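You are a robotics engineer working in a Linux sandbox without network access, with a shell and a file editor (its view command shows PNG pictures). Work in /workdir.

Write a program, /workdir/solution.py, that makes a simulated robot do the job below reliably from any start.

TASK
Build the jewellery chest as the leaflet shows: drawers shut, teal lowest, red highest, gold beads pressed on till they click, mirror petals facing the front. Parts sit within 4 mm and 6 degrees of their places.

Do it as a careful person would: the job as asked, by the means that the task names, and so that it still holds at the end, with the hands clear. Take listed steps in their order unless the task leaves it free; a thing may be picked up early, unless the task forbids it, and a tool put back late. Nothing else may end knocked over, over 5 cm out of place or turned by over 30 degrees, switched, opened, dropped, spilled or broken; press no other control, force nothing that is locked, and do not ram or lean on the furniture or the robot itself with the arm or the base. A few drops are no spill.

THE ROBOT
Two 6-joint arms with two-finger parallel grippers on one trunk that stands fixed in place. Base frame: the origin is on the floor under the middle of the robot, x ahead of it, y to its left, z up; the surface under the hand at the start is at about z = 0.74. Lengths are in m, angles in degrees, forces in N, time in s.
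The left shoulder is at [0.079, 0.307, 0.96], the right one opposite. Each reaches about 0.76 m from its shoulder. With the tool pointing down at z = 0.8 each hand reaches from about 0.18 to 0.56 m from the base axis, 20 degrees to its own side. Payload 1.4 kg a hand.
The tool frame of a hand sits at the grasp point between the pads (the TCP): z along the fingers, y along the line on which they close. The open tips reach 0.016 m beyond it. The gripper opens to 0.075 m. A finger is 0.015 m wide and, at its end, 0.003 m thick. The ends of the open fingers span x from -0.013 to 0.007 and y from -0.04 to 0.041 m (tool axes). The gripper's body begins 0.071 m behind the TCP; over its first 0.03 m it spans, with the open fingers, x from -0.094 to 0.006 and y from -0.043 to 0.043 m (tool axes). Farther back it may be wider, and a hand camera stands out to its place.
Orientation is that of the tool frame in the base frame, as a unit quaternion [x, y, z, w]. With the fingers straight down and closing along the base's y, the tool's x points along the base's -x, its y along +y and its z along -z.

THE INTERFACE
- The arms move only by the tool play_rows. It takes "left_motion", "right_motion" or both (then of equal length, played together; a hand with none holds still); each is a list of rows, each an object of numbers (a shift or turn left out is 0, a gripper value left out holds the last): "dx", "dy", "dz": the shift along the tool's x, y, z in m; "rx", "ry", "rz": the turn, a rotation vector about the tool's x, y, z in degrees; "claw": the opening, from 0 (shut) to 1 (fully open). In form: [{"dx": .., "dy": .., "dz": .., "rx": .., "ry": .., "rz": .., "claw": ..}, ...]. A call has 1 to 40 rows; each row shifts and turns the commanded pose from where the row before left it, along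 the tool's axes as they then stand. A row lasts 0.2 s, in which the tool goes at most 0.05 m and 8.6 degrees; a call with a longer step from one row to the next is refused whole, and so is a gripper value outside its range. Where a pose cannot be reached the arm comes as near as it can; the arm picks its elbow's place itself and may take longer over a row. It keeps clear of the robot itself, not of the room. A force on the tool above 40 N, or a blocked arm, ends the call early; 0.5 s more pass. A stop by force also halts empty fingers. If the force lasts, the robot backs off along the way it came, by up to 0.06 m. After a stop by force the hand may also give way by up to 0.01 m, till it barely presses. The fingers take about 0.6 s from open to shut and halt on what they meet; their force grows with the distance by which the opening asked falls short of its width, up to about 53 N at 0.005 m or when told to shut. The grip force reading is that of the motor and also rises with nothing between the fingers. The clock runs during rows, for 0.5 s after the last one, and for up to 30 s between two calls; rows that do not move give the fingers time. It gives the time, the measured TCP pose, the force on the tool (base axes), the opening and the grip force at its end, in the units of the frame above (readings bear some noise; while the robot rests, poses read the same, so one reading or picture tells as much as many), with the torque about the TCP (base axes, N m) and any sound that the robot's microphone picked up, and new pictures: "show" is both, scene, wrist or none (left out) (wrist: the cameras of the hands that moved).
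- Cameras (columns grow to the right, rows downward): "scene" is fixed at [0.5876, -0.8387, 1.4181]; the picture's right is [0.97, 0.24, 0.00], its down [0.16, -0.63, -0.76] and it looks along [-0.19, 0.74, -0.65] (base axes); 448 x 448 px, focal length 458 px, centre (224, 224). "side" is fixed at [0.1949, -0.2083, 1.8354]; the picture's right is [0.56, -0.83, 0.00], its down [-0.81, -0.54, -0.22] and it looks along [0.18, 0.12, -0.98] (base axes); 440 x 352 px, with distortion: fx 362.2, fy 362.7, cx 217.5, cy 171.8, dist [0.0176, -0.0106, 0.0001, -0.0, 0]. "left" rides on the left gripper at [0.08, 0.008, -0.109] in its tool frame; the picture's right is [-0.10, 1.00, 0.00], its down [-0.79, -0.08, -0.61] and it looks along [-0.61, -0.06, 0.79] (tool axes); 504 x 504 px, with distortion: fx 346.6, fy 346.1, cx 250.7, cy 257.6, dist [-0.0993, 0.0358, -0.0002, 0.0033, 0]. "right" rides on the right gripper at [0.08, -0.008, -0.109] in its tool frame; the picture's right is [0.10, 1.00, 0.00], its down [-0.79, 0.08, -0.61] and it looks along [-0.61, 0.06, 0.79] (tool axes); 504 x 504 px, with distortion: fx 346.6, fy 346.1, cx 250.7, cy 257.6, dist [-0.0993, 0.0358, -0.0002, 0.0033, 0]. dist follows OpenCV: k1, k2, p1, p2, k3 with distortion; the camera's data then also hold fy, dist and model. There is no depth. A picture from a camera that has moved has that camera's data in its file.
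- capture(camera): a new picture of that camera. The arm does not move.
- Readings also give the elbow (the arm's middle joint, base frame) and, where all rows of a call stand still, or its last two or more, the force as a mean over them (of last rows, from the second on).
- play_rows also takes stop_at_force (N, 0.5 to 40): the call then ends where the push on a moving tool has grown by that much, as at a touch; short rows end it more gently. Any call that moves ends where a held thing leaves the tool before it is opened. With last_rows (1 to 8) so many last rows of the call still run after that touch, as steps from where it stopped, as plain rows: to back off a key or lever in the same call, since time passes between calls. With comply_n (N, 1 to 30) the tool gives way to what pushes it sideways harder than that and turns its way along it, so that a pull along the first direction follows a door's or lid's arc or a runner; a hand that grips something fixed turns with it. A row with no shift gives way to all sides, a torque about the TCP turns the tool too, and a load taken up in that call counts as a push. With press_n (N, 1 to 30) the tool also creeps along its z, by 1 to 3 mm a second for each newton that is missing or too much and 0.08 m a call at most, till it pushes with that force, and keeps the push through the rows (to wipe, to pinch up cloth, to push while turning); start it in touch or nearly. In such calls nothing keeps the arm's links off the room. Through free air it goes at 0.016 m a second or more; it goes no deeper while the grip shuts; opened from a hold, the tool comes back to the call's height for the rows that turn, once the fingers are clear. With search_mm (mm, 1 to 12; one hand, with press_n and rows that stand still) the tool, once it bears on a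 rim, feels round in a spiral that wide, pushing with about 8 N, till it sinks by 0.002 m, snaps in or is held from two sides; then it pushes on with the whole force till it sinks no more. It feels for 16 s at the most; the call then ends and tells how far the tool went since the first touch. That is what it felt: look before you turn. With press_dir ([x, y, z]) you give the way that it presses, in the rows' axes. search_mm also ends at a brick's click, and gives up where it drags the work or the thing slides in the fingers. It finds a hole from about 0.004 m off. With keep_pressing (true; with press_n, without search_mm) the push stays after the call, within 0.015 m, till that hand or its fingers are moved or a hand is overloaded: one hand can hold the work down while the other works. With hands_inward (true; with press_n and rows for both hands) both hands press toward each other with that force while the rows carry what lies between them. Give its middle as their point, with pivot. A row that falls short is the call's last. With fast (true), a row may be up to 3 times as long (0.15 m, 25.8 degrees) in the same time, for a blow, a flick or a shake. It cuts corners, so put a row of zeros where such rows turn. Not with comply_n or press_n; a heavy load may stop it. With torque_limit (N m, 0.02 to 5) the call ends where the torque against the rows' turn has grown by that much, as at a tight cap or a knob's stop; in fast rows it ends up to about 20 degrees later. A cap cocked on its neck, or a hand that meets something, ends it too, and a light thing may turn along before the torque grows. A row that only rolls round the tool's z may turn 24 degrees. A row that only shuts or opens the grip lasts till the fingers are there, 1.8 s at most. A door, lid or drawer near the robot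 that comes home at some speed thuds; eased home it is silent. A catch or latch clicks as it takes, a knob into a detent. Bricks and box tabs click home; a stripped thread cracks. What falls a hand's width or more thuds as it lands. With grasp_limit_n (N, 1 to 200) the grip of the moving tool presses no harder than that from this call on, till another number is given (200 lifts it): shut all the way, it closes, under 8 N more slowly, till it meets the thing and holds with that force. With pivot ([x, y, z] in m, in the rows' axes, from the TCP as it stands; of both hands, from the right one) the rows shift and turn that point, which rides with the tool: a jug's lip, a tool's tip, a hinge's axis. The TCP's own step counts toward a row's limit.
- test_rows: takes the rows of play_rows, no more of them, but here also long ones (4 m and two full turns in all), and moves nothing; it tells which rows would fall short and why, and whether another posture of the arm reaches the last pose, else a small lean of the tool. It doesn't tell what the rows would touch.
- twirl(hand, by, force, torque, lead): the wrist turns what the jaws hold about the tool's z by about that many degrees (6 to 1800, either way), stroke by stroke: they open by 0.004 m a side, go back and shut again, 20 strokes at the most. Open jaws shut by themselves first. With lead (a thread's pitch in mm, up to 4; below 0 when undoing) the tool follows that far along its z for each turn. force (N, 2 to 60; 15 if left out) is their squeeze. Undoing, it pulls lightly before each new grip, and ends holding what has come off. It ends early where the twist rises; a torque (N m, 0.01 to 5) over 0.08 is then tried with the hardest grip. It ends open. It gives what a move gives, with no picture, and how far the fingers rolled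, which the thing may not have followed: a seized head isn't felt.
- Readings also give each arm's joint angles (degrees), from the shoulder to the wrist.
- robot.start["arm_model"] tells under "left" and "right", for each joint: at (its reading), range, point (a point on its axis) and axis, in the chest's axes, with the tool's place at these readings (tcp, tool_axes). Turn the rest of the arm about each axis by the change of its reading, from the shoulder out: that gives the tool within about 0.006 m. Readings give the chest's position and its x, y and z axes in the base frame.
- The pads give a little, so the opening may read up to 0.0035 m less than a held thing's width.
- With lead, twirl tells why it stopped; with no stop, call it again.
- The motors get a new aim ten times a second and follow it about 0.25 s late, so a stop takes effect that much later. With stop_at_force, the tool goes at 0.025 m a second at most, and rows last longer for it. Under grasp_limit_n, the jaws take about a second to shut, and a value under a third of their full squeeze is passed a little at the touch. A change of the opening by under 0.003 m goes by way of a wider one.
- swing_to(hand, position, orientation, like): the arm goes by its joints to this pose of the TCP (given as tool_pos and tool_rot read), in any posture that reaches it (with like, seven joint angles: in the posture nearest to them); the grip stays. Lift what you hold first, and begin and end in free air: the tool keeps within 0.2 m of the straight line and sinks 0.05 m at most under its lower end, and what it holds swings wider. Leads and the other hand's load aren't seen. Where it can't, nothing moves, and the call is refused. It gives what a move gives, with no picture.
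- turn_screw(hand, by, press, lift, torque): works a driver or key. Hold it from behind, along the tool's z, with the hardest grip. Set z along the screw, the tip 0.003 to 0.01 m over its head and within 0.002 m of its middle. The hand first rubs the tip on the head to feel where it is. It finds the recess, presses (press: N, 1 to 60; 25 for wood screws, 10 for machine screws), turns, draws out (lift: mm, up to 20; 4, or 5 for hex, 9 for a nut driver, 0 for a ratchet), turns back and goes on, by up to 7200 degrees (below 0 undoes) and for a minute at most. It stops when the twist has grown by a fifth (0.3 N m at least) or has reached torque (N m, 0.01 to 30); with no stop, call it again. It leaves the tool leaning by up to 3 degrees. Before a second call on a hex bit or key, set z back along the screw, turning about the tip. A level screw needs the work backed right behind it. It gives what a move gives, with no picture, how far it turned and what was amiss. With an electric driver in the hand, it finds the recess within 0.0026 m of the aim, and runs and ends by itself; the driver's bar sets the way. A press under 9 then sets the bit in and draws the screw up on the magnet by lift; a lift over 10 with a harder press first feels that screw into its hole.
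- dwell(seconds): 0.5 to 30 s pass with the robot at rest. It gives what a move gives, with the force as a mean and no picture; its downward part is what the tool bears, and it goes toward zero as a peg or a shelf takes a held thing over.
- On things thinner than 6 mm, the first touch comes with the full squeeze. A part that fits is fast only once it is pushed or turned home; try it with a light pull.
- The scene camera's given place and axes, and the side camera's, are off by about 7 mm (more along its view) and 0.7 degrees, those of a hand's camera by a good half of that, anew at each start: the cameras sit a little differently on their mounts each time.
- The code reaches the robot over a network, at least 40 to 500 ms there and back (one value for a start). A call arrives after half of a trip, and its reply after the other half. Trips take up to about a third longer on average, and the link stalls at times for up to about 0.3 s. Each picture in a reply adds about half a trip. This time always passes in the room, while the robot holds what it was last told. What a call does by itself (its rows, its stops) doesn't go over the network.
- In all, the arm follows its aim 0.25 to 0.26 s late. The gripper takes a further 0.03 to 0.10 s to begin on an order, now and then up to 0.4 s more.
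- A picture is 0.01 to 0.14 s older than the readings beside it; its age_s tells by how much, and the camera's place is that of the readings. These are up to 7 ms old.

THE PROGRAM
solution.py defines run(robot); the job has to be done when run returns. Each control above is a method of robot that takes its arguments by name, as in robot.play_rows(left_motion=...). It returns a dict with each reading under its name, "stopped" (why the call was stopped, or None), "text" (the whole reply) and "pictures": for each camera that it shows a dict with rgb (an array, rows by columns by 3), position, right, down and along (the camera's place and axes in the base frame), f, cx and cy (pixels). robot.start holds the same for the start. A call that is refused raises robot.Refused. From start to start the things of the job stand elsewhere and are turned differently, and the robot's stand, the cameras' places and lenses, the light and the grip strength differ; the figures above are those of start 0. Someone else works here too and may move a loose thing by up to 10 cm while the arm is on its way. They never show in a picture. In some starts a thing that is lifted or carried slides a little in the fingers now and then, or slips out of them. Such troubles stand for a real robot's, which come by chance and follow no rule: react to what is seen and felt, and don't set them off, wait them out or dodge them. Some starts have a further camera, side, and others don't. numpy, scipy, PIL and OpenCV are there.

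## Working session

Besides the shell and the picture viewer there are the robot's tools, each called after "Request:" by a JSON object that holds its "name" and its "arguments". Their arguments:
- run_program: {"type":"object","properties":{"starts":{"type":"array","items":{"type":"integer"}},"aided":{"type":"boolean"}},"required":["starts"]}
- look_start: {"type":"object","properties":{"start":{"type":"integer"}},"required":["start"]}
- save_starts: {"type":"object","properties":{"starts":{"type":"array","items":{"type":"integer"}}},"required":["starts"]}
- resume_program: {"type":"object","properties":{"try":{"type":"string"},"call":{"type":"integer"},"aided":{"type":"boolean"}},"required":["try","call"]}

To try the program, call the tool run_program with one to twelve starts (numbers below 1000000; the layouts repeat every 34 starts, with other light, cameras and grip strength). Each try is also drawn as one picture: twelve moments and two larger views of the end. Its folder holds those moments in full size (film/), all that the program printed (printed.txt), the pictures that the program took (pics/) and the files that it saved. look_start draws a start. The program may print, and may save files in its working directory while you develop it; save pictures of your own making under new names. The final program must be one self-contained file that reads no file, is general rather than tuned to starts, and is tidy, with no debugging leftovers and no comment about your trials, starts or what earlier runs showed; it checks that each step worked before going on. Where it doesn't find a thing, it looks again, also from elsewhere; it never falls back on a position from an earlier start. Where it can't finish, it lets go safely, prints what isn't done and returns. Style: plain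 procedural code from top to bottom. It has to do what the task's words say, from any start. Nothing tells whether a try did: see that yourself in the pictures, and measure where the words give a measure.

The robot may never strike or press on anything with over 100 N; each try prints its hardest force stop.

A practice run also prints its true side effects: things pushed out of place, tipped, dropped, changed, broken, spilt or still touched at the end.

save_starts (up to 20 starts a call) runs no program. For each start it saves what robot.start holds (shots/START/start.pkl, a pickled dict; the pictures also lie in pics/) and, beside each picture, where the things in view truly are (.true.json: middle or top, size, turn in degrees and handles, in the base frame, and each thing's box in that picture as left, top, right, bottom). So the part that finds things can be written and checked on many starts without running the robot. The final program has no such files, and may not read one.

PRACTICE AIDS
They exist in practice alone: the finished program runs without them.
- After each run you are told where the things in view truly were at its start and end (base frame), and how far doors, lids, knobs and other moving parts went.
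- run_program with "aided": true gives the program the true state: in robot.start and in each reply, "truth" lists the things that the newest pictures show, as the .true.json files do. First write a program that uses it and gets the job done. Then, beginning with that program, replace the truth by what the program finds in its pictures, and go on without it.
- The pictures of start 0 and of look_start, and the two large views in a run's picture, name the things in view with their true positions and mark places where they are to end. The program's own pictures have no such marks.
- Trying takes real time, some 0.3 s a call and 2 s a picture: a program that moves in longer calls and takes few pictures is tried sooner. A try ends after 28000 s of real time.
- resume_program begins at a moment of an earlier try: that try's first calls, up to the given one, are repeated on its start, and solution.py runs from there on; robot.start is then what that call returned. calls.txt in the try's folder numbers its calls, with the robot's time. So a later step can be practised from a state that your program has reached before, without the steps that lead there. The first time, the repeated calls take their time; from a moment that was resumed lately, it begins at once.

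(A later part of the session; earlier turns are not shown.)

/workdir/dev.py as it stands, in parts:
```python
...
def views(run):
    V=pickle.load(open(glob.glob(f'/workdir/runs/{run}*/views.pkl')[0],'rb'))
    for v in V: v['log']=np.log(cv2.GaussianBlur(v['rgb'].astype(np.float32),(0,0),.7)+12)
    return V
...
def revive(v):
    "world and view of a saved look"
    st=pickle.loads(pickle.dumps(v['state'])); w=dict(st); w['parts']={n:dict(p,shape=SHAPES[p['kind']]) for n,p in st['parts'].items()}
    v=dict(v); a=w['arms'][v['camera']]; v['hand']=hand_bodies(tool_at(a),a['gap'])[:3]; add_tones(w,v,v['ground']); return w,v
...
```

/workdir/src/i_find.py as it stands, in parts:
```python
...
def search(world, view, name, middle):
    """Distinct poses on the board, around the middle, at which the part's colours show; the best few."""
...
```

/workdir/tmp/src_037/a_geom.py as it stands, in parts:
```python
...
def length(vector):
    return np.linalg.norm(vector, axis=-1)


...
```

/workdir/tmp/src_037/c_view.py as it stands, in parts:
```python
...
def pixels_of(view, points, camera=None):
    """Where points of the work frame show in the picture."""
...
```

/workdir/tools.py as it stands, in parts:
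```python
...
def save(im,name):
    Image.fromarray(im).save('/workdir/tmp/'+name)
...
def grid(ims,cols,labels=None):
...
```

```bash
cd /workdir && cat src/l_act.py src/m_run.py
```

```text
# ---------------------------------------------------------------- taking hold

def doubt_at(T, doubt, point):
    """Restates a doubt about nudges of T, in its own axes, for nudges about the point in the outer axes."""
    R = T[:3, :3]
    A = np.hstack([np.vstack([R, 0 * R]), twists(T[None, :3, 3], R.T, point)])
    return A @ doubt @ A.T


def see_held(world, views, name, slip, astray):
    """Corrects a held part's place in its hand by the views.  Tells whether it showed in them.

    It may have slid and turned on the pads by `slip`, and the hand itself may be `astray` (mm and degrees)."""
    part = world["parts"][name]
    tool, T = tool_at(world["arms"][part["holder"]]), pose_of(world, name)
    sights = [(view, screens_in(world, view, [name])) for view in views]
    if part["kind"] == "bead":
        # A bead's outline tells little of its distance: the first view places it across its ray, the second along that.
        ray, doubt = unit(T[:3, 3] - views[0]["pose"][:3, 3]), np.zeros((6, 6))
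        doubt[:3, :3] = max(1.5, astray) ** 2 * (np.eye(3) - 0.96 * np.outer(ray, ray))
        seen, support = fit_bodies(sights[:1], [(part["shape"], T)], doubt)
        doubt[:3, :3] = 0.5 ** 2 * np.eye(3) + 2.5 ** 2 * np.outer(ray, ray)
        for sight in sights[1:]:
            closer, shown = fit_bodies([sight], [(part["shape"], seen)], doubt)
            seen = closer if shown > 0.5 else seen
    else:
        spread = np.hypot((slip, 0.3, slip, 0.7, slip, 0.7), np.repeat((astray, astray / 3), 3))
        seen, support = fit_bodies(sights, [(part["shape"], T)], doubt_at(tool, np.diag(spread ** 2), T[:3, 3]))
    if support > 0.5:
        part["pose"] = inverse(tool) @ seen
    return support > 0.5


def still_held(world, name):
    """Whether the fingers still close on the part.  If not, it has to be looked for below them."""
    part = world["parts"][name]
    if part["holder"] and abs(world["arms"][part["holder"]]["gap"] - part["gap"]) > max(1.5, 0.25 * part["gap"]):
        part.update(pose=pose(pose_of(world, name)[:3, 3] * (1, 1, 0)), holder=None, known=False, sure=False, fallen=True)
    return part["holder"] is not None


def relax(world, hand):
    """Takes the load off the arm."""
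    arm = world["arms"][hand]
    play(world, hand, paced(arm, np.array([arm["aim"], arm["q"] + arm["bias"]]), 20))


def let_go(world, hand, opening, sidestep=0):
    """Opens the fingers and draws them back, and by the sidestep away from the camera's side."""
    relax(world, hand)
    for name in held_by(world, hand):
        world["parts"][name].update(pose=pose_of(world, name), holder=None)
    set_claw(world, hand, opening)
    glide(world, hand, tool_at(world["arms"][hand]) @ BACK_OFF @ pose(-sidestep * X))


def grip(world, name, step, opening):
    """Closes in on the part and shuts the fingers, which centre it.  Tells whether it is between them."""
    hand, part, arm = step["hand"], world["parts"][name], world["arms"][step["hand"]]
    T, broad = pose_of(world, name) @ step["grasp"], part["kind"] in ("side", "back", "top")
    # On a drawer's wall the fingers keep away from its front till the last moment, lest they drag it.
    sidestep = 5 * (step["width"] < 4)
    if arrive(world, hand, T @ pose(-sidestep * X), T[:3, 2], 14, 2 if broad and step["width"] < 25 else 1.2):
        if sidestep:
            glide(world, hand, T)
        # Where there is little to pinch, the fingers are first laid on the board, or on the shoulders beside a tab.
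        elif apply(T, 16 * Z)[2] < 2.5:
            glide(world, hand, shifted(T, -4 * Z))
        elif broad and step["width"] > 25 and step["grasp"][2, 3] > 50:
            glide(world, hand, shifted(T, -4 * pose_of(world, name)[:3, 2]))
        miss = difference(inverse(tool_at(arm)) @ T, np.eye(4)) * (1, 0, 1, 0, 1, 0)
        set_claw(world, hand, 0)
        if max(step["width"] - 4, 1) < arm["gap"] < step["width"] + 3:
            part.update(pose=nudged(np.eye(4), miss) @ inverse(step["grasp"]), holder=hand, gap=arm["gap"])
            return True
    let_go(world, hand, opening, sidestep)
    return False


def close_up(world, hand, T, opening):
    """Brings the open hand to a pose from which it can close in on T, and takes a picture there."""
    arm, ready = world["arms"][hand], T @ BACK_OFF
    if travel(world, hand, joints_to(arm, ready), opening) and arrive(world, hand, ready @ pose(6 * Z), T[:3, 2], 6, 3):
        return look(world, hand)
    return None


def pick(world, name, step):
    hand, part, arm = step["hand"], world["parts"][name], world["arms"][step["hand"]]
    part["pose"], T = step["pick"], step["pick"] @ step["grasp"]
    q = joints_to(arm, np.stack([T @ BACK_OFF, T]))
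    opening = opening_at(arm, q, step["width"], obstacles(world, [name]))[0]
    view = make_way(world, hand, q) and close_up(world, hand, T, opening)
    doubt = spread_doubt(part, 1.5, 0.7, 2 if part["kind"] == "top" else 0.7, 1.5)
    seen, support, _ = refit(world, view, name, doubt) if view else (None, 0, 0)
    if support < (0.57 if part["kind"] == "top" else 0.5):
        part["sure"] = False
        return False
    part["pose"] = seen
    return grip(world, name, step, opening) and glide(world, hand, shifted(tool_at(arm), step["out"])) and still_held(world, name)


def set_down(world, name):
    """Lays a held part on a free patch of the board, as low as the hand allows, and lets go."""
    part, chance, count = world["parts"][name], world["chance"], 4000
    hand, arm, shape = part["holder"], world["arms"][part["holder"]], part["shape"]
    yaw, pitch, roll = chance.uniform((-100, -20, -115), (100, 90, 115), (count, 3)).T[..., None]
    T = pose(chance.uniform((-170, -370, 0), (70, 370, 0), (count, 3)), turn(yaw * Z) @ turn(pitch * -Y) @ tool_pose((0, 0, 0))[:3, :3] @ turn(roll * Z))
    heights = apply(T @ part["pose"], shape["corners"])[..., 2]
    T = shifted(T, (2 - heights.min(1))[:, None] * Z)
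    q, others = joints_to(arm, np.stack([T, T @ BACK_OFF, shifted(T, 35 * Z)])), part_bodies(world, [name])
    cost = posture_cost(arm, q) + np.ptp(heights, axis=1) / 5
    for i in [i for i in np.argsort(cost)[:300] if cost[i] < np.inf]:
        if (room(arm, q[:, i], arm["gap"], others, [(shape, part["pose"])]).min() > 25
                and room(arm, q[:, i], arm["gap"] + 14, obstacles(world, [name])).min() > 3
                and make_way(world, hand, q[::-1, i]) and travel(world, hand, q[2, i])):
            glide(world, hand, T[i])
            break
    let_go(world, hand, arm["gap"] + 14)
    part.update(sure=False, fallen=True)


def look_aslant(world, hand, T):
    """A picture of what the fingers would pinch at T, from one side."""
    arm, swings = world["arms"][hand], world["chance"].uniform((-55, -25, -25), (55, 25, 25), (300, 3))
    q = joints_to(arm, T @ pose(R=turn(swings)) @ pose(-Z * world["chance"].uniform(55, 100, (300, 1))))
    cost = posture_cost(arm, q[None]) + np.abs(np.abs(swings[:, 0]) - 40) / 4 + length(swings[:, 1:]) / 20
    for i in np.argsort(cost)[:40]:
        if cost[i] < 9 and free_room(world, hand, q[[i]], 75)[0] > 22:
            return look(world, hand) if travel(world, hand, q[i], 75) else None
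    return None


def hand_over(world, name, step):
    """The taker looks at the part from the side, then from where it closes in."""
    taker, giver = step["hand"], world["arms"][OTHER[step["hand"]]]
    if not (make_way(world, giver["name"], step["meeting"][None]) and travel(world, giver["name"], step["meeting"]) and still_held(world, name)):
        return False
    view = look_aslant(world, taker, pose_of(world, name) @ step["grasp"])
    seen = view and still_held(world, name) and see_held(world, [view], name, 5, 1.5)
    view = still_held(world, name) and close_up(world, taker, pose_of(world, name) @ step["grasp"], step["width"] + 26)
    if not (view and still_held(world, name) and (see_held(world, [view], name, 1 if seen else 4, 1.8) or seen)):
        return False
    width = giver["gap"]
    if not grip(world, name, step, step["width"] + 26):
        return False
    let_go(world, giver["name"], width + 22)
    return still_held(world, name)


# ---------------------------------------------------------------- fitting parts together

def anchor(world, view, names, play):
    """Moves the view so that these parts show where they are taken to stand.  Tells whether they showed."""
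    bodies = [(world["parts"][name]["shape"], world["parts"][name]["pose"]) for name in names]
    T = bodies[0][1]
    doubt = np.diag(play) ** 2 + doubt_at(pose(view["pose"][:3, 3]), view["doubt"], T[:3, 3])
    seen, support = fit_bodies([(view, screens_in(world, view, names))], bodies, doubt)
    if support > 0.45:
        place_view(world, view, T @ inverse(seen) @ view["pose"])
    return support > 0.45


def take_aim(world, name, job, goal):
    """Measures the held part against its place, with its own hand's camera and with the other one.

    The other hand looks from two sides if the first does not see the place, and stays to watch if it is out of the way."""
    part = world["parts"][name]
    hand, arm, other = part["holder"], world["arms"][part["holder"]], world["arms"][OTHER[part["holder"]]]
    targets = [outline_near(world, names, job["mouth"]) for names in ([name], job["on"])]
    own, wishes = look(world, hand), {"athwart": job["way"] / 2, "along": tool_at(arm)[:3, 1]}
    anchored = anchor(world, own, job["on"], job["play"])
    views, watch = [own] if anchored else [], None
    for _ in range(3):
        if len(views) < 2:
            watch = look_at(world, OTHER[hand], targets, steep=35, distance=180, wanted=28, **wishes)
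            if watch and anchor(world, watch, job["on"], job["play"]):
                views.append(watch)
                wishes = {"athwart": 1.3 * unit(job["mouth"] - watch["pose"][:3, 3])}
    seen = views and still_held(world, name) and see_held(world, views, name, 2.5 * len(views), 0.7 if anchored else 2.5)
    T = goal @ inverse(part["pose"]) if seen else tool_at(arm)
    q = joints_to(arm, np.stack([T, T @ BACK_OFF, shifted(T, -job["entry"] * job["way"])]))
    stays = watch and min(room(arm, q, arm["gap"] + 22, arm_bodies(other)).min() - 5, leeway(arm, q, other, other["q"]).min()) > 12
    world["watcher"] = OTHER[hand] if stays else None
    return (stays or park(world, OTHER[hand])) and seen


def rub(world, hand, way, ease):
    """Moves the command once round a small circle about the way, rocking the tool, and eases the push by so many mm."""
    arm = world["arms"][hand]
    radii = turn(np.arange(0, 361, 45)[:, None] * way) @ np.roll(way, 1)
    steps = np.vstack([np.c_[4 * radii, 0.8 * cross(way, radii)], np.zeros(6)]) - np.r_[ease * way, 0, 0, 0]
    play(world, hand, arm["aim"] + joints_to(arm, nudged(tool_at(arm), steps)) - joints_to(arm, tool_at(arm)))


def peck(world, name, job, goal, scatter):
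    """Sets the part lightly against its place and rubs it about there, again and again, till it enters.  Tells whether it did."""
    part, way = world["parts"][name], job["way"]
    hand, arm = part["holder"], world["arms"][part["holder"]]
    touching = shifted(goal, job["lift"] * Z - job["entry"] * way)
    tip = apply(inverse(touching), job["mouth"])
    for offset in scatter:
        T = shifted(touching, offset) @ inverse(part["pose"])
        if not (stroke(world, hand, T, way, 6, job["throat"] + 3.5) and still_held(world, name)):
            return world["snapped"]
        miss = apply(pose_of(world, name), tip) - job["mouth"] - offset
        if miss @ way < job["throat"] and not world["snapped"]:
            rub(world, hand, way, -3)
        reached = apply(pose_of(world, name), tip) - job["mouth"]
        if world["snapped"] or reached @ way > job["throat"]:
            return world["snapped"] or length(cross(reached, way)) < (3 if job["snaps"] else 4.5)
        arm["bias"] = arm["bias"] + 0.5 * (joints_to(arm, shifted(T, miss @ way * way - miss)) - joints_to(arm, T))
    return False


def shove(world, hand, way, distance, most):
    """Pushes the tool so far along the way, leading it by up to `most` and steering it back onto its line.

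    It stops at a snap, and well short of the force that would slide the board."""
    arm = world["arms"][hand]
    start, steer, lead, gone, snapped = tool_at(arm), np.zeros(6), 5.0, 0.0, world["snapped"]
    for _ in range(60):
        on_line = shifted(start, gone * way)
        steer = np.clip(steer + 0.4 * (joints_to(arm, on_line) - arm["q"]), -4, 4)
        along = joints_to(arm, shifted(on_line, way)) - joints_to(arm, on_line)
        aim = joints_to(arm, on_line) + lead * along + FRICTION * np.sign(along) + arm["bias"] + steer
        played = play(world, hand, paced(arm, np.array([arm["aim"], aim]), 12))
        before, gone = gone, (tool_at(arm) - start)[:3, 3] @ way
        hard = lead >= most or (lead > 5 and world["reply"][hand + "_contact_force"] @ way < -10)
        if not played or world["snapped"] > snapped or gone > distance or (hard and gone < before + 0.7):
            break
        lead = min(lead + 3.5 * (not hard), most) if gone < before + 2 else max(lead - 1, 5)
    return gone


def steady(world, hand, pushing):
    """Leans this hand's shut fingers on the top, so that the other hand does not tip the chest as it pushes on to a pose.

    Tells whether it does."""
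    arm, other = world["arms"][hand], world["arms"][OTHER[hand]]
    pushed = joints_to(other, pushing)
    bodies = arm_bodies(other) + arm_bodies(other, pushed)
    yaw, pitch, roll, x, y = world["chance"].uniform((-100, 0, -115, -30, -45), (100, 80, 115, -10, 45), (30000, 5)).T[..., None]
    R = turn(yaw * Z) @ turn(pitch * -Y) @ tool_pose((0, 0, 0))[:3, :3] @ turn(roll * Z)
    T = pose(apply(pose_of(world, "top"), x * X + y * Y + 13 * Z), R) @ pose(-16 * Z)
    q = joints_to(arm, np.stack([shifted(T, 30 * Z), T]))
    cost = posture_cost(arm, q) + pitch[:, 0] / 20 + length(q[0] - arm["q"]) / 100
    usable = np.nonzero(cost < np.inf)[0][:800]
    crowded = 45 - room(arm, q[1, usable], 0, bodies, enough=45, stride=5) if len(usable) else 0
    for i in usable[np.argsort(cost[usable] + crowded / 3)][:60]:
        if min(free_room(world, hand, q[:1, i], 0)[0] - 20, room(arm, q[1:, i], 0, obstacles(world, ["top"]))[0] - 5,
               room(arm, q[1:, i], 0, bodies)[0] - 18, leeway(arm, q[1:, i], other, pushed)[0] - 15) > 0:
            world["watcher"] = None
            set_claw(world, hand, 0)
            if not (travel(world, hand, q[0, i]) and arrive(world, hand, shifted(T[i], 14 * Z), -Z, 8, 3)):
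                return False
            shove(world, hand, -Z, 25, 20)
            return True
    return False


def ease_off(world, hand, steadied):
    """Ends a push, and then lifts the other hand if it steadied the chest."""
    relax(world, hand)
    if steadied:
        glide(world, OTHER[hand], shifted(tool_at(world["arms"][OTHER[hand]]), 35 * Z))


def stop_short(world, name, job, goal):
    """How far short of home a part is let go: a drawer where the hand still clears the chest.  None if that is too far out."""
    if not job["short"]:
        return 0
    part, shorts = world["parts"][name], np.arange(15, 39)
    arm = world["arms"][part["holder"]]
    q = joints_to(arm, shifted(goal, -shorts[:, None] * job["way"]) @ inverse(part["pose"]))
    spare = np.minimum(room(arm, q, arm["gap"] + 8, obstacles(world, [name])), joint_margin(arm, q) + 2)
    clear = spare > np.interp(shorts, (25, 35), (5, 2))
    return shorts[clear.argmax()] if clear.any() else None


def drive(world, name, job, goal, short):
    """Pushes a part that has entered on till it is so far short of home, and rubs it free where it sticks.

    Tells whether it got far enough in to stay there by itself."""
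    hand, way = world["parts"][name]["holder"], job["way"]
    for _ in range(3):
        if world["snapped"] or not still_held(world, name):
            break
        left = (goal - pose_of(world, name))[:3, 3] @ way - short
        left -= shove(world, hand, way, max(left, 0) + 8 if job["snaps"] else left + 2 * (not short), job["most"])
        if world["snapped"] or (left < 2.5 and not job["snaps"]):
            break
        rub(world, hand, way, 0)
    if job["snaps"]:
        return world["snapped"]
    return still_held(world, name) and (goal - pose_of(world, name))[:3, 3] @ way < (40 if short else job["entry"] / 2)


def put(world, name, job, goal):
    """Takes the held part to its place and lets it go there.  It stays in the hand if it does not go in."""
    part, way = world["parts"][name], job["way"]
    hand, arm = part["holder"], world["arms"][part["holder"]]
    near = shifted(goal, 4 * job["lift"] * Z - (job["entry"] + 6) * way)
    hover = shifted(near, job["aside"] - (HOVER - 6) * way)
    q = joints_to(arm, np.stack([hover, goal]) @ inverse(part["pose"]))
    if not (make_way(world, hand, q) and travel(world, hand, q[0])):
        return False
    for spread in (0.3, 0.8, 1.3):
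        if not (still_held(world, name) and arrive(world, hand, hover @ inverse(part["pose"]), way, 6, 3)):
            return False
        if not take_aim(world, name, job, goal):
            continue
        short = stop_short(world, name, job, goal)
        if short is None:
            return False
        scatter = cross(way, world["chance"].normal(size=(4, 3))) * np.linspace(0, 2 * spread, 4)[:, None]
        steadied, local = job["tips"] and steady(world, OTHER[hand], goal @ inverse(part["pose"])), arm["local"]
        if steadied and not anchor(world, look(world, hand), job["on"], job["play"]):
            arm["local"] = local
        entered = (arrive(world, hand, near @ inverse(part["pose"]), way, 8, 1.2) and peck(world, name, job, goal, scatter)
                   and drive(world, name, job, goal, short))
        ease_off(world, hand, steadied)
        if entered:
            q = joints_to(arm, np.stack([tool_at(arm), tool_at(arm) @ BACK_OFF]))
            let_go(world, hand, opening_at(arm, q, arm["gap"], obstacles(world, [name]))[0], 8 * (short > 0))
            return True
        if part["holder"]:
            glide(world, hand, shifted(tool_at(arm), ((hover - pose_of(world, name))[:3, 3] @ way) * way))
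        if job["snaps"]:
            # A bead that is drawn off its peg may draw the drawer out.
            job["play"] = (6,) + job["play"][1:]
    return False


def pressing_pose(world, name, job, short):
    """The hand that best presses a part home from so far short, and the pose at which that ends."""
    way, bodies, (spot, gap) = job["way"], obstacles(world, [name]), job["push"]
    yaw, pitch = (each.ravel() for each in np.meshgrid(np.arange(-45, 46, 15), np.arange(0, 91, 5)))
    R = turn(yaw[:, None] * Z) @ turn(pitch[:, None] * -Y) @ tool_pose((0, 0, 0))[:3, :3]
    tips = apply(pose(R=R), box((-5, 6.3), (-gap / 2 - 1, gap / 2 + 1), (16,)))
    foremost = R @ (0.5, 0, 16)
    foremost += ((tips @ way).max(1) - foremost @ way)[:, None] * way
    T, best = pose(apply(job["goal"], spot) - foremost, R), (np.inf, None, None)
    for hand, arm in world["arms"].items():
        q = joints_to(arm, np.stack([T, shifted(T, -short * way), shifted(T, -(short + 28) * way)]))
        cost = posture_cost(arm, q) + np.where(R[:, :, 2] @ way > 0.6, 6 * (1 - R[:, :, 2] @ way), np.inf) + np.abs(yaw) / 15
        for i in [i for i in np.argsort(cost)[:40] if cost[i] < np.inf]:
            total = cost[i] + crowding(room(arm, q[:, i], gap, bodies).min())
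            if total < best[0]:
                best = total, hand, T[i]
    return best[1:]


def press(world, name, job):
    """Pushes a part that has entered its place the rest of the way, with the fingertips on a spot of it."""
    part, way, (spot, gap) = world["parts"][name], job["way"], job["push"]
    rest = apply(job["goal"], spot) - apply(part["pose"], spot)
    short, droop = (job["goal"] - part["pose"])[:3, 3] @ way, rest[2] * (rest[2] > 2.5)
    hand, T = pressing_pose(world, name, job, short)
    if hand is None:
        return False
    arm, ready, world["watcher"] = world["arms"][hand], shifted(T, -(short + 17) * way), None
    q = joints_to(arm, np.stack([ready, T]))
    if not (make_way(world, hand, q) and travel(world, hand, q[0], gap)):
        return False
    arrive(world, hand, ready, way, 6, 2)
    look(world, hand)
    if arrive(world, hand, shifted(ready, 12 * way - droop * Z), way, 8, 1.5):
        steadied = job["tips"] and steady(world, OTHER[hand], T)
        if droop:
            # A drawer that droops jams unless its front is lifted on the way.
            shove(world, hand, unit(way + 0.4 * Z), 2.7 * droop, job["most"])
        for _ in range(3):
            shove(world, hand, way, (T - tool_at(arm))[:3, 3] @ way + 3 + 3 * job["snaps"], job["most"])
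            left = (T - tool_at(arm))[:3, 3] @ way
            if left < 4:
                break
            rub(world, hand, way, 0)
        part["pose"] = shifted(job["goal"], -np.clip(left, 1, max(short, 1)) * way)
        ease_off(world, hand, steadied)
    glide(world, hand, shifted(tool_at(arm), -min(35, short + 20) * way))
    return True


def inspect(world, name, job, goal):
    """How far short of its goal a part that was let go sits, or None if it does not show on the way there."""
    part, way = world["parts"][name], job["way"]
    part["pose"] = shifted(goal, -max((goal - part["pose"])[:3, 3] @ way, 0) * way)
    # A drawer that stands out may droop.
    droop, out = unit(np.array([0, 0, -0.72, 0, -1, 0])), (job["short"] > 0) * (goal - part["pose"])[0, 3]
    doubt = spread_doubt(part, 0.7, 0.7, 1.2, 1.2) + (out / 9) ** 2 * np.outer(droop, droop)
    doubt[:3, :3] += 3.5 ** 2 * np.outer(way, way)
    hands = sorted(HANDS, key=lambda hand: length(tool_at(world["arms"][hand])[:3, 3] - job["mouth"]))
    for hand in [None] * bool(world["watcher"]) + hands:
        if hand is None:
            view = look(world, world["watcher"])
        else:
            targets = [outline_near(world, names, job["mouth"]) for names in ([name], job["against"])]
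            view = look_at(world, hand, targets, steep=35, athwart=way, along=goal[:3, 1])
        if view and (anchor(world, view, job["against"], job["play"]) or view["placed"]):
            seen, support, _ = refit(world, view, name, doubt)
            miss = difference(seen, goal)
            miss -= np.clip(miss @ droop, 0, out / 3.5) * droop
            if support > 0.45 and length(cross(miss[:3], way)) < 3.5 and length(miss[3:]) < 5.5:
                part["pose"] = seen
                return -miss[:3] @ way
    return None


# ---------------------------------------------------------------- the leaflet's steps

TRIES = 5


def new_job(goal, way, entry, mouth, on, **more):
    """The part enters the mouth along the way, and is home at the goal after `entry` mm.

    It is aimed at the parts that it goes `on`, which may stand off by their `play`, and checked `against` some.
    It waits `aside` of its way, is guided from the `throat` on, pushed with a lead of `most` mm, and let go up to
    `short` of home.  `push` is the spot on it, and the gap between the fingers, for pressing it home, which `tips` the chest
    unless that is held down."""
    return {"goal": goal, "way": way, "entry": entry, "mouth": np.array(mouth, float), "on": on, "against": on,
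            "play": (1, 1, 0.3, 0.2, 0.2, 1), "aside": np.zeros(3), "lift": 0, "throat": 4.5, "most": 10, "short": 0,
            "push": None, "snaps": False, "tips": False, **more}


def leaflet():
    walls = ["plinth", "first side panel", "second side panel", "back panel"]
    jobs = {"first side panel": new_job(part_pose((1.5, 44, 22)), -Z, 15, (1.5, 44, 22), walls[:1]),
            "second side panel": new_job(part_pose((1.5, -44, 22), 180), -Z, 15, (1.5, -44, 22), walls[:2]),
            "back panel": new_job(part_pose((37, 0, 22), -90), -Z, 15, (37, 0, 22), walls[:3], aside=16 * X),
            "top": new_job(part_pose((2.5, 0, 130.5)), -Z, 7, (2.5, 0, 137.5), walls, push=((-8, 0, 11), 0))}
    for k, (colour, short) in enumerate((("teal", 35), ("purple", 35), ("red", 15))):
        jobs[colour + " drawer"] = new_job(part_pose((-36.5, 0, 22 + 36 * k)), X, 66.5, (-36.5, 0, 38 + 36 * k), walls + ["top"],
                                           aside=(8 * X + 10 * Z) * (k < 2), short=short, push=((-5, 0, 16.5), 18), throat=10.5, lift=0.7)
    for k, (name, colour) in enumerate((("first", "teal"), ("second", "purple"), ("third", "red"))):
        jobs[name + " bead"] = new_job(pose((-49, 0, 38.5 + 36 * k), turn(-90 * Y)), X, 9.5, (-51, 0, 38.5 + 36 * k), [colour + " drawer"],
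                                       against=walls + ["top"], play=(1.5, 1.2, 0.6, 0.5, 0.5, 1), most=22, push=((0, 0, 7.5), 0),
                                       throat=5.7, snaps=True, tips=k > 0)
    for name, y in (("first short petal", -36.5), ("second short petal", 36.5), ("tall petal", 0)):
        jobs[name] = new_job(part_pose((20.5, y, 152.5), -90), -Z, 10.5, (20.5, y, 152.5), ["top"])
    return jobs


def seat(world, name, job, goal):
    """Checks that a part that was let go is home, and presses it on where it isn't."""
    for count, allowed in enumerate((1.5 if job["push"] else 3.2, 2, 3.2, 3.2)):
        short = inspect(world, name, job, goal)
        if short is not None and short < allowed and (world["snapped"] or not job["snaps"] or allowed > 3):
            world["parts"][name]["pose"] = goal
            return True
        if short is None or count == 3 or not (job["push"] and press(world, name, job)):
            break
    world["parts"][name]["sure"] = False
    return False


def mount(world, name, job):
    """Brings one part to its place, beginning anew from where it is after each mishap."""
    part, world["snapped"] = world["parts"][name], False
    for _ in range(TRIES):
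        if not (still_held(world, name) or part["sure"] or find(world, name)):
            return False
        steps = plan(world, name, job)
        if steps is None and part["holder"]:
            set_down(world, name)
        elif steps and (part["holder"] or pick(world, name, steps[0])) and all(hand_over(world, name, step) for step in steps[1:]):
            goal = pose(job["goal"][:3, 3], steps[-1]["put"][:3, :3])
            if put(world, name, job, goal) and seat(world, name, job, goal):
                return True
        part["tried"] += steps or []
    return False


def run(robot):
    world, jobs = new_world(robot), leaflet()
    if survey(world):
        for name in [*STREWN, *jobs]:
            if not world["parts"][name]["sure"]:
                find(world, name)
        for name in list(jobs):
            if not mount(world, name, jobs[name]):
                break
            del jobs[name]
    for hand in HANDS:
        for name in held_by(world, hand):
            set_down(world, name)
        park(world, hand)
    print("Not done: " + ", ".join(jobs) if jobs else "The chest is built.")
```

```bash
cd /workdir && cat dev.py && cat tmp/t59.py && cat tmp/blind.py && cat tmp/devlog.py && cat mk.py build.py
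```

```text
import sys,glob; sys.path.insert(0,'/workdir')
from tools import *
for _f in sorted(glob.glob('/workdir/src/*.py')): exec(compile(open(_f).read(),_f,'exec'),globals())
np.set_printoptions(suppress=True,precision=2,linewidth=200)
def rect(view,origin,u,v,nu,nv,res=.25,tick=10):
    "image with rows along -v, columns along u; nu=(min,max)"
    U,V=np.meshgrid(np.arange(nu[0],nu[1],res),np.arange(nv[1],nv[0],-res))
    P=np.array(origin,float)+U[...,None]*np.array(u)+V[...,None]*np.array(v)
    q=pixels_of(view,P).astype(np.float32)
    im=cv2.remap(view['rgb'],q[...,0],q[...,1],cv2.INTER_CUBIC)
    im=(255*(im/255.)**.75).astype(np.uint8)
    for a in range(int(np.ceil(nu[0]/tick))*tick,int(nu[1]),tick):
        c=int(round((a-nu[0])/res)); cv2.putText(im,str(a),(c-8,12),0,.35,(255,0,0))
        for b in range(int(np.ceil(nv[0]/tick))*tick,int(nv[1]),tick):
            r=int(round((nv[1]-b)/res)); cv2.drawMarker(im,(c,r),(255,0,0),cv2.MARKER_CROSS,4)
    for b in range(int(np.ceil(nv[0]/tick))*tick,int(nv[1]),tick): cv2.putText(im,str(b),(0,int(round((nv[1]-b)/res))+4),0,.35,(255,0,0))
    return im
def views(run):
    V=pickle.load(open(glob.glob(f'/workdir/runs/{run}*/views.pkl')[0],'rb'))
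    for v in V: v['log']=np.log(cv2.GaussianBlur(v['rgb'].astype(np.float32),(0,0),.7)+12)
    return V
def overlay(view,bodies,screens=(),k=2,crop=None,colour=(255,0,0),gamma=.7):
    im=up((255*(view['rgb']/255.)**gamma).astype(np.uint8),k)
    for i,(sh,T) in enumerate(bodies):
        px=edge_evidence(view,sh,T,T[:3,3],list(screens)+list(bodies[:i])+list(bodies[i+1:]),np.zeros(1))[3]
        for p in (px+.5)*k-.5: cv2.circle(im,(int(p[0]*8),int(p[1]*8)),6,colour,-1,cv2.LINE_AA,3)
    return im if crop is None else im[crop[1]*k:crop[3]*k,crop[0]*k:crop[2]*k]

def revive(v):
    "world and view of a saved look"
    st=pickle.loads(pickle.dumps(v['state'])); w=dict(st); w['parts']={n:dict(p,shape=SHAPES[p['kind']]) for n,p in st['parts'].items()}
    v=dict(v); a=w['arms'][v['camera']]; v['hand']=hand_bodies(tool_at(a),a['gap'])[:3]; add_tones(w,v,v['ground']); return w,v
def shown(v,k=1,crop=None,model=False):
    "saved view with its fits drawn"
    w,v=revive(v); im=up((255*(v['rgb']/255.)**.7).astype(np.uint8),k)
    F=[(v['pose'],[(p['kind'],pose_of(w,n)) for n,p in w['parts'].items() if p['known']])] if model else v.get('fits',[])
    for (T,bodies),col in zip(F,[(255,0,0),(0,255,0),(0,80,255),(255,255,0)]*3):
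        u=dict(v,pose=T); B=[(SHAPES[n],P) for n,P in bodies]
        for i,(sh,P) in enumerate(B):
            px=edge_evidence(u,sh,P,P[:3,3],B[:i]+B[i+1:]+v['hand'],np.zeros(1))[3]
            for p in (px+.5)*k-.5: cv2.circle(im,(int(p[0]*8),int(p[1]*8)),5,col,-1,cv2.LINE_AA,3)
    return im if crop is None else im[int(crop[1]*k):int(crop[3]*k),int(crop[0]*k):int(crop[2]*k)]
"bead hypotheses"
exec(open('/workdir/dev.py').read())
import time
V=views('037_start148')
for k,name in ((58,'second bead'),(59,'second bead'),(60,'second bead'),(61,'second bead'),(63,'second bead'),(64,'second bead'),(65,'third bead'),(84,'second bead')):
    w,v=revive(V[k]); p=w['parts'][name]; p['fallen']=True; t=time.time()
    G=search(w,v,name,p['pose'][:3,3]); R=[refit(w,v,name,spread_doubt(p,4,1.5,5,5),g) for g in G]
    print(k,'%.1fs'%(time.time()-t),R[0][0][:3,3].round(),np.array([r[1] for r in R]))
V=views('037_start153'); 
for k,v in enumerate(V):
    F=v.get('fits',[])
    for T,B in F:
      if B[0][0]=='bead' and B[0][1][2,3]<12:
        w,u=revive(v); name=min([n for n in STREWN if 'bead' in n],key=lambda n:length(w['parts'][n]['pose'][:3,3]-B[0][1][:3,3])); p=w['parts'][name]; p['fallen']=True
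        R=[refit(w,u,name,spread_doubt(p,4,1.5,5,5),part_pose(B[0][1][:3,3]*(1,1,0),yaw)@rest) for rest in resting_poses(p['shape']) for yaw in range(0,360,360 if rest[2,0]**2<.5 else 45)]
        print(k,name,np.array([r[1] for r in R]))
"blind kinematic run: python blind.py start... [-v] [-f job]"
exec(open('/workdir/dev.py').read())
import time
FRICTION[:]=0
args=sys.argv[1:]; VERB='-v' in args
FROM=args[args.index('-f')+1] if '-f' in args else None
ROWS=[0]; EXPECT=[0]; NOTES=[]; LOOKS=[0]
def play(world,hand,aims,claw=None,**o):
    a=world['arms'][hand]; a['aim']=np.array(aims[-1]); a['q']=a['aim']-a['bias']; ROWS[0]+=len(aims)+3
    if claw is not None: a['gap']=max(claw,EXPECT[0]) if claw==0 else claw
    return True
def resync(w,h): pass
def look(world,hand): LOOKS[0]+=1; return {'placed':True,'camera':hand,'hand':[],'pose':true_camera(world['arms'][hand],world['arms'][hand]['q'])[0]}
def refit(world,view,name,doubt,T=None,**k): return (world['parts'][name]['pose'] if T is None else T),0.9,1.0
def see_held(*a,**k): return np.True_
def anchor(*a): return np.bool_(np.random.rand()<0.7)
def shove(world,hand,way,distance,most):
    a=world['arms'][hand]; held=held_by(world,hand)
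    d=min(distance,(JOB['goal']-pose_of(world,held[0]))[:3,3]@way) if held else distance-3
    world['snapped']|=bool(held) and JOB['snaps']
    play(world,hand,[joints_to(a,shifted(tool_at(a),d*way))+a['bias']]); return d
_grip=grip
def grip(world,name,step,opening):
    EXPECT[0]=step['width']-.5
    try: return _grip(world,name,step,opening)
    finally: EXPECT[0]=0
CPU={}
def wrap(n,bad=lambda r:r is None or r is False):
    f=globals()[n]
    def g(*a,**k):
        t=time.process_time(); r=f(*a,**k); CPU[n]=CPU.get(n,0)+time.process_time()-t
        if bad(r): NOTES.append(n+' FAILED')
        if n=='plan' and r: NOTES.append(' '.join('%s%s'%(s['hand'][0],s['grasp'][:3,3].round().astype(int).tolist()) for s in r).replace(', ',' ')+' %.0fs'%(time.process_time()-t))
        return r
    globals()[n]=g
for n in ('travel','viewpoint','look_aslant','plan','press','pick','hand_over','put','seat','arrive','steady'): wrap(n)
def blind_world(s,seed=0):
    class R: start=load(s)
    w=new_world(R); org=origin(s); rng=np.random.default_rng(s+seed); w['reply']={'text':''}
    for a in w['arms'].values(): a['board']=pose(org); a['stray']=False; a['error'][OFFSET]=rng.normal(size=6)*ERROR_SPREAD[OFFSET]
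    beads=[n for n in STREWN if 'bead' in n]; tb=[]
    for t in truth(s):
        c=np.array(t['centre'])*1000-org
        if 'chest top' in t['name']: w['parts']['top']['pose']=part_pose(c*(1,1,0),t['yaw']+90)
        if 'bead' in t['name']: tb.append(c)
    for n,c in zip(beads,sorted(tb,key=lambda c:-c[1])): w['parts'][n]['pose']=part_pose((c[0],c[1],7.5))
    for p in w['parts'].values(): p['known']=p['sure']=True
    return w,org
TRIES=1; cache={}
if __name__=='__main__':
  for s in [int(a) for a in args if a.isdigit()]:
    w,org=blind_world(s); w.update(cache); CPU.clear(); ROWS[0]=LOOKS[0]=0; out=[]; on=FROM is None
    for h in HANDS: park(w,h)
    for name,JOB in leaflet().items():
        on=on or name.startswith(FROM); NOTES.clear()
        ok=mount(w,name,JOB) if on else True
        if VERB and on or not ok or any('FAILED' in n for n in NOTES): out.append('   %-18s %s %s'%(name,'ok' if ok else 'NOT DONE',' | '.join(NOTES)))
        w['parts'][name].update(pose=JOB['goal'],holder=None)
        if not ok:
            for h in HANDS: a=w['arms'][h]; a['q']=a['aim']=np.array([20 if h=='left' else -20,-15,0,75,0,0.])
    print(s,org.round(),between_arms(w).round(),'robot %.0fs looks %d cpu'%(ROWS[0]*.2,LOOKS[0]),{k:int(CPU[k]) for k in ('travel','viewpoint','plan','steady')}); print('\n'.join(out),flush=True)
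    cache={k:v for k,v in w.items() if 'grasps' in k}
import pickle, traceback, time, base64, zlib
np.set_printoptions(suppress=True,precision=2,linewidth=200)
VIEWS=[]; DEPTH=[0]; W=[None]
LOG=open('log.txt','w')
def P(*a): print(' '*DEPTH[0]+'%.0f'%(W[0]['reply']['t'] if W[0] else 0),*a,file=LOG,flush=True)
def said(world):
    r=world['reply']; return [l for l in r['text'].split('\n') if l and not l.startswith(('left_','right_','t:','chest','left joints','right joints','truth'))]
def show_truth(world,*keys):
    for t in world['reply'].get('truth',[]):
        if any(k in t['name'] for k in keys): print('   truth',t['name'],t['centre'],t['size'],t['yaw'],t['tilt'],t['foot_top_z'])
def brief(x):
    if isinstance(x,np.ndarray) and x.shape==(4,4): return 'T'+brief(np.r_[x[:3,3],turn_of(x)])
    if isinstance(x,np.ndarray) and x.shape==(6,6): return 'sd'+brief(np.sqrt(np.abs(np.diag(x))))
    if isinstance(x,np.ndarray): return str(x.round(1).tolist()).replace(', ',' ').replace('-0.0','0').replace('.0','') if x.size<8 else 'arr'
    if isinstance(x,(float,np.floating)): return '%.2f'%x
    if isinstance(x,(str,int,bool,np.bool_)) or x is None: return str(x)
    if isinstance(x,tuple): return '('+','.join(map(brief,x))+')'
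    return '.'
def traced(name,enter=True):
    f=globals()[name]
    def g(*a,**k):
        if enter: P('>',name,*[brief(x) for x in a if brief(x)!='.'])
        DEPTH[0]+=1; t=time.process_time()
        try: r=f(*a,**k)
        finally: DEPTH[0]-=1
        t=time.process_time()-t
        if not enter or r is False: P('<',name,*([] if enter else [x for x in a if isinstance(x,str)]),brief(r),'cpu %.1f'%t if t>3 else '')
        return r
    globals()[name]=g
_look=look
def look(world,hand,*a,**k):
    v=_look(world,hand,*a,**k); arm=world['arms'][hand]
    VIEWS.append({**{k:v[k] for k in('rgb','pose','lens','dist','camera','placed','doubt','hand')},'ground':world.get(hand+' ground'),'state':state_of(world),'t':world['reply']['t'],'truth':world['reply'].get('truth')})
    VIEWS[-1]['hand']=[T for _,T in v['hand']]; v['no']=len(VIEWS)-1
    P(f'look#{len(VIEWS)-1}',hand[0],'' if v['placed'] else 'UNPLACED',brief(v.get('miss')))
    return v
_fit=fit_bodies
def fit_bodies(sights,bodies,doubt):
    r=_fit(sights,bodies,doubt); kind=lambda sh:([k for k,s in SHAPES.items() if s is sh]+['?'])[0]
    P('fit',*[v.get('no') for v,_ in sights],kind(bodies[0][0]),brief(difference(r[0],bodies[0][1])),'%.2f'%r[1])
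    for view,_ in sights:
        if 'no' in view: VIEWS[view['no']].setdefault('fits',[]).append((view['pose'],[(kind(sh),r[0]@inverse(bodies[0][1])@T) for sh,T in bodies]))
    return r
_note=note
def note(world,reply):
    W[0]=world; r=_note(world,reply); s=[l for l in said(world) if not l.startswith(('Moved','ok','done'))]
    if reply.get('stopped') or any(k in reply.get('text','') for k in ('click','thud','short by','sound','heard','left the')): P('!!',reply.get('stopped'),s,*([brief(a['q']) for a in world['arms'].values()] if 'short by' in reply['text'] else []))
    return r
_stroke=stroke
def stroke(world,hand,T,way,back,beyond=0.0):
    r=_stroke(world,hand,T,way,back,beyond); n,job=CUR; Tn=tool_at(world['arms'][hand])
    tip=apply(Tn@inverse(T),job['mouth'])-job['mouth'] if beyond else None
    P('stroke',hand[0],brief(difference(Tn,T)),'' if r else 'FAILED',*(['tip',brief(tip)] if beyond else [])); return r
_claw=set_claw
def set_claw(world,hand,gap):
    _claw(world,hand,gap); P('claw',hand,brief(float(gap)),'->',brief(world['arms'][hand]['gap']))
_plan=plan
def plan(world,name,*a):
    t=time.process_time(); st=_plan(world,name,*a)
    P('plan',name,'%.1fs'%(time.process_time()-t),st and [(s['hand'],*s['grasp'][:3,3].round().astype(int).tolist(),*s['grasp'][:3,2].round(1).tolist(),int(s['width'])) for s in st]); return st
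_shove=shove
def shove(world,hand,way,distance,most):
    global play
    old=play; arm=world['arms'][hand]; T0=tool_at(arm)
    def play(w,h,aims,*a,**k):
        r=old(w,h,aims,*a,**k); P('  push',brief(difference(tool_at(arm),T0)),'lead',brief(difference(tool_at(arm,arm['aim']-arm['bias']),tool_at(arm))),'F',w['reply'][h+'_contact_force']); return r
    P('shove',brief(float(distance)))
    try: return _shove(world,hand,way,distance,most)
    finally: play=old
def state_of(world):
    return pickle.loads(pickle.dumps({**{k:v for k,v in world.items() if k not in('robot','reply','parts') and 'grasps' not in k},'parts':{n:{k:v for k,v in p.items() if k!='shape'} for n,p in world['parts'].items()}}))
_peck=peck
def peck(world,name,job,*a):
    r=_peck(world,name,job,*a); P('pecked',brief(difference(pose_of(world,name),a[0]))); return r
def restore(robot,state):
    w={'chance':np.random.default_rng(0),**state,'robot':robot}; w['parts']={n:dict(p,shape=SHAPES[p['kind']]) for n,p in state['parts'].items()}; note(w,robot.start); return w
for _n in ('find','pick','hand_over','put','take_aim','peck','grip','let_go','press','seat','rub','drive','set_down','steady'): traced(_n)
for _n in ('travel',): 
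    _tr=travel
    def travel(*a,**k):
        r=_tr(*a,**k)
        if not r: P('travel FAILED',a[1])
        return r
_insp=inspect
def inspect(world,name,job,goal):
    r=_insp(world,name,job,goal); P('inspect',brief(r),brief(difference(world['parts'][name]['pose'],goal))); return r
CHECK={}; CUR=[None,None]
_mount=mount
def mount(world,name,job):
    CHECK[name]=(world['reply']['t'],state_of(world)); P('=====',name)
    CUR[:]=name,job
    if name==globals().get('STOP'): return False
    r=_mount(world,name,job)
    if not r and ('bead' in name or 'petal' in name):
        print('Not done:',name)
        if world['parts'][name]['holder']: set_down(world,name)
        return True
    return r
_run=run
def run(robot):
    try:
        if 'RESUME' in globals():
            first,state=pickle.loads(zlib.decompress(base64.b64decode(RESUME))); world=restore(robot,state)
            jobs=leaflet(); names=list(jobs)
            if state.get('resync'):
                for h in HANDS: resync(world,h)
            for name in names[names.index(first):]:
                if not mount(world,name,jobs[name]): print('Not done:',name); break
            for hand in HANDS: park(world,hand)
        else: _run(robot)
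    except Exception: print(traceback.format_exc()[-450:])
    pickle.dump(VIEWS,open('views.pkl','wb')); pickle.dump(CHECK,open('check.pkl','wb'))
TRIES=4
"""mk.py [--from RUN job] [--stop job] [extra files]: builds a dev solution; prints the call to resume from"""
import sys,glob,pickle,base64,zlib
a=sys.argv[1:]; tail=''
src=''.join(open(f).read() for f in sorted(glob.glob('/workdir/src/*.py')))+'\n\n'+open('/workdir/tmp/devlog.py').read()
while a:
    if a[0]=='--from':
        d=glob.glob(f'/workdir/runs/{a[1]}*')[0]; C=pickle.load(open(d+'/check.pkl','rb')); n=[k for k in C if k.startswith(a[2])][0]; t,state=C[n]
        tail+='RESUME=%r\n'%base64.b64encode(zlib.compress(pickle.dumps((n,state))))
        calls=[l.split() for l in open(d+'/calls.txt') if l.strip()]
        print(d,t,[c for c in calls if abs(float(c[1])-t)<0.06]); a=a[3:]
    elif a[0]=='--stop': tail+='STOP=[k for k in leaflet() if k.startswith(%r)][0]\n'%a[1]; a=a[2:]
    else: src+='\n\n'+open(a[0]).read(); a=a[1:]
src+='\n'+tail; compile(src,'solution.py','exec'); open('/workdir/solution.py','w').write(src)
import sys,glob
src=''.join(open(f).read() for f in sorted(glob.glob('/workdir/src/*.py')))
for f in sys.argv[1:]: src+='\n\n'+open(f).read()
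compile(src,'solution.py','exec')
open('/workdir/solution.py','w').write(src)
print(len(src.split('\n')),'lines')
```

```bash
cd /workdir && cat > tmp/t60.py <<'E'
exec(open('/workdir/dev.py').read())
V=views('037_start148'); ims=[]
for k,name in ((58,'second bead'),(59,'second bead'),(60,'second bead'),(61,'second bead'),(62,'second bead'),(63,'second bead'),(64,'second bead'),(65,'third bead'),(84,'second bead')):
    w,v=revive(V[k]); p=w['parts'][name]; p['fallen']=True
    G=search(w,v,name,p['pose'][:3,3])
    if not G: continue
    c=pixels_of(v,G[0][:3,3]).astype(int); d=length(G[0][:3,3]-v['pose'][:3,3]); r=int(346*16/d)
    im=np.pad(v['rgb'],((99,99),(99,99),(0,0)))[c[1]+99-r:c[1]+99+r,c[0]+99-r:c[0]+99+r]; im=cv2.resize(im,(240,240),interpolation=cv2.INTER_CUBIC)
    cv2.putText(im,'%d d%.0f el%.0f'%(k,d,np.degrees(np.arcsin((v['pose'][2,3]-7)/d))),(3,14),0,.5,(255,0,0)); ims.append(im)
save(grid(ims,5),'b1.png')
E
python tmp/t60.py; ls tmp/b1.png
```

```text
tmp/b1.png
```

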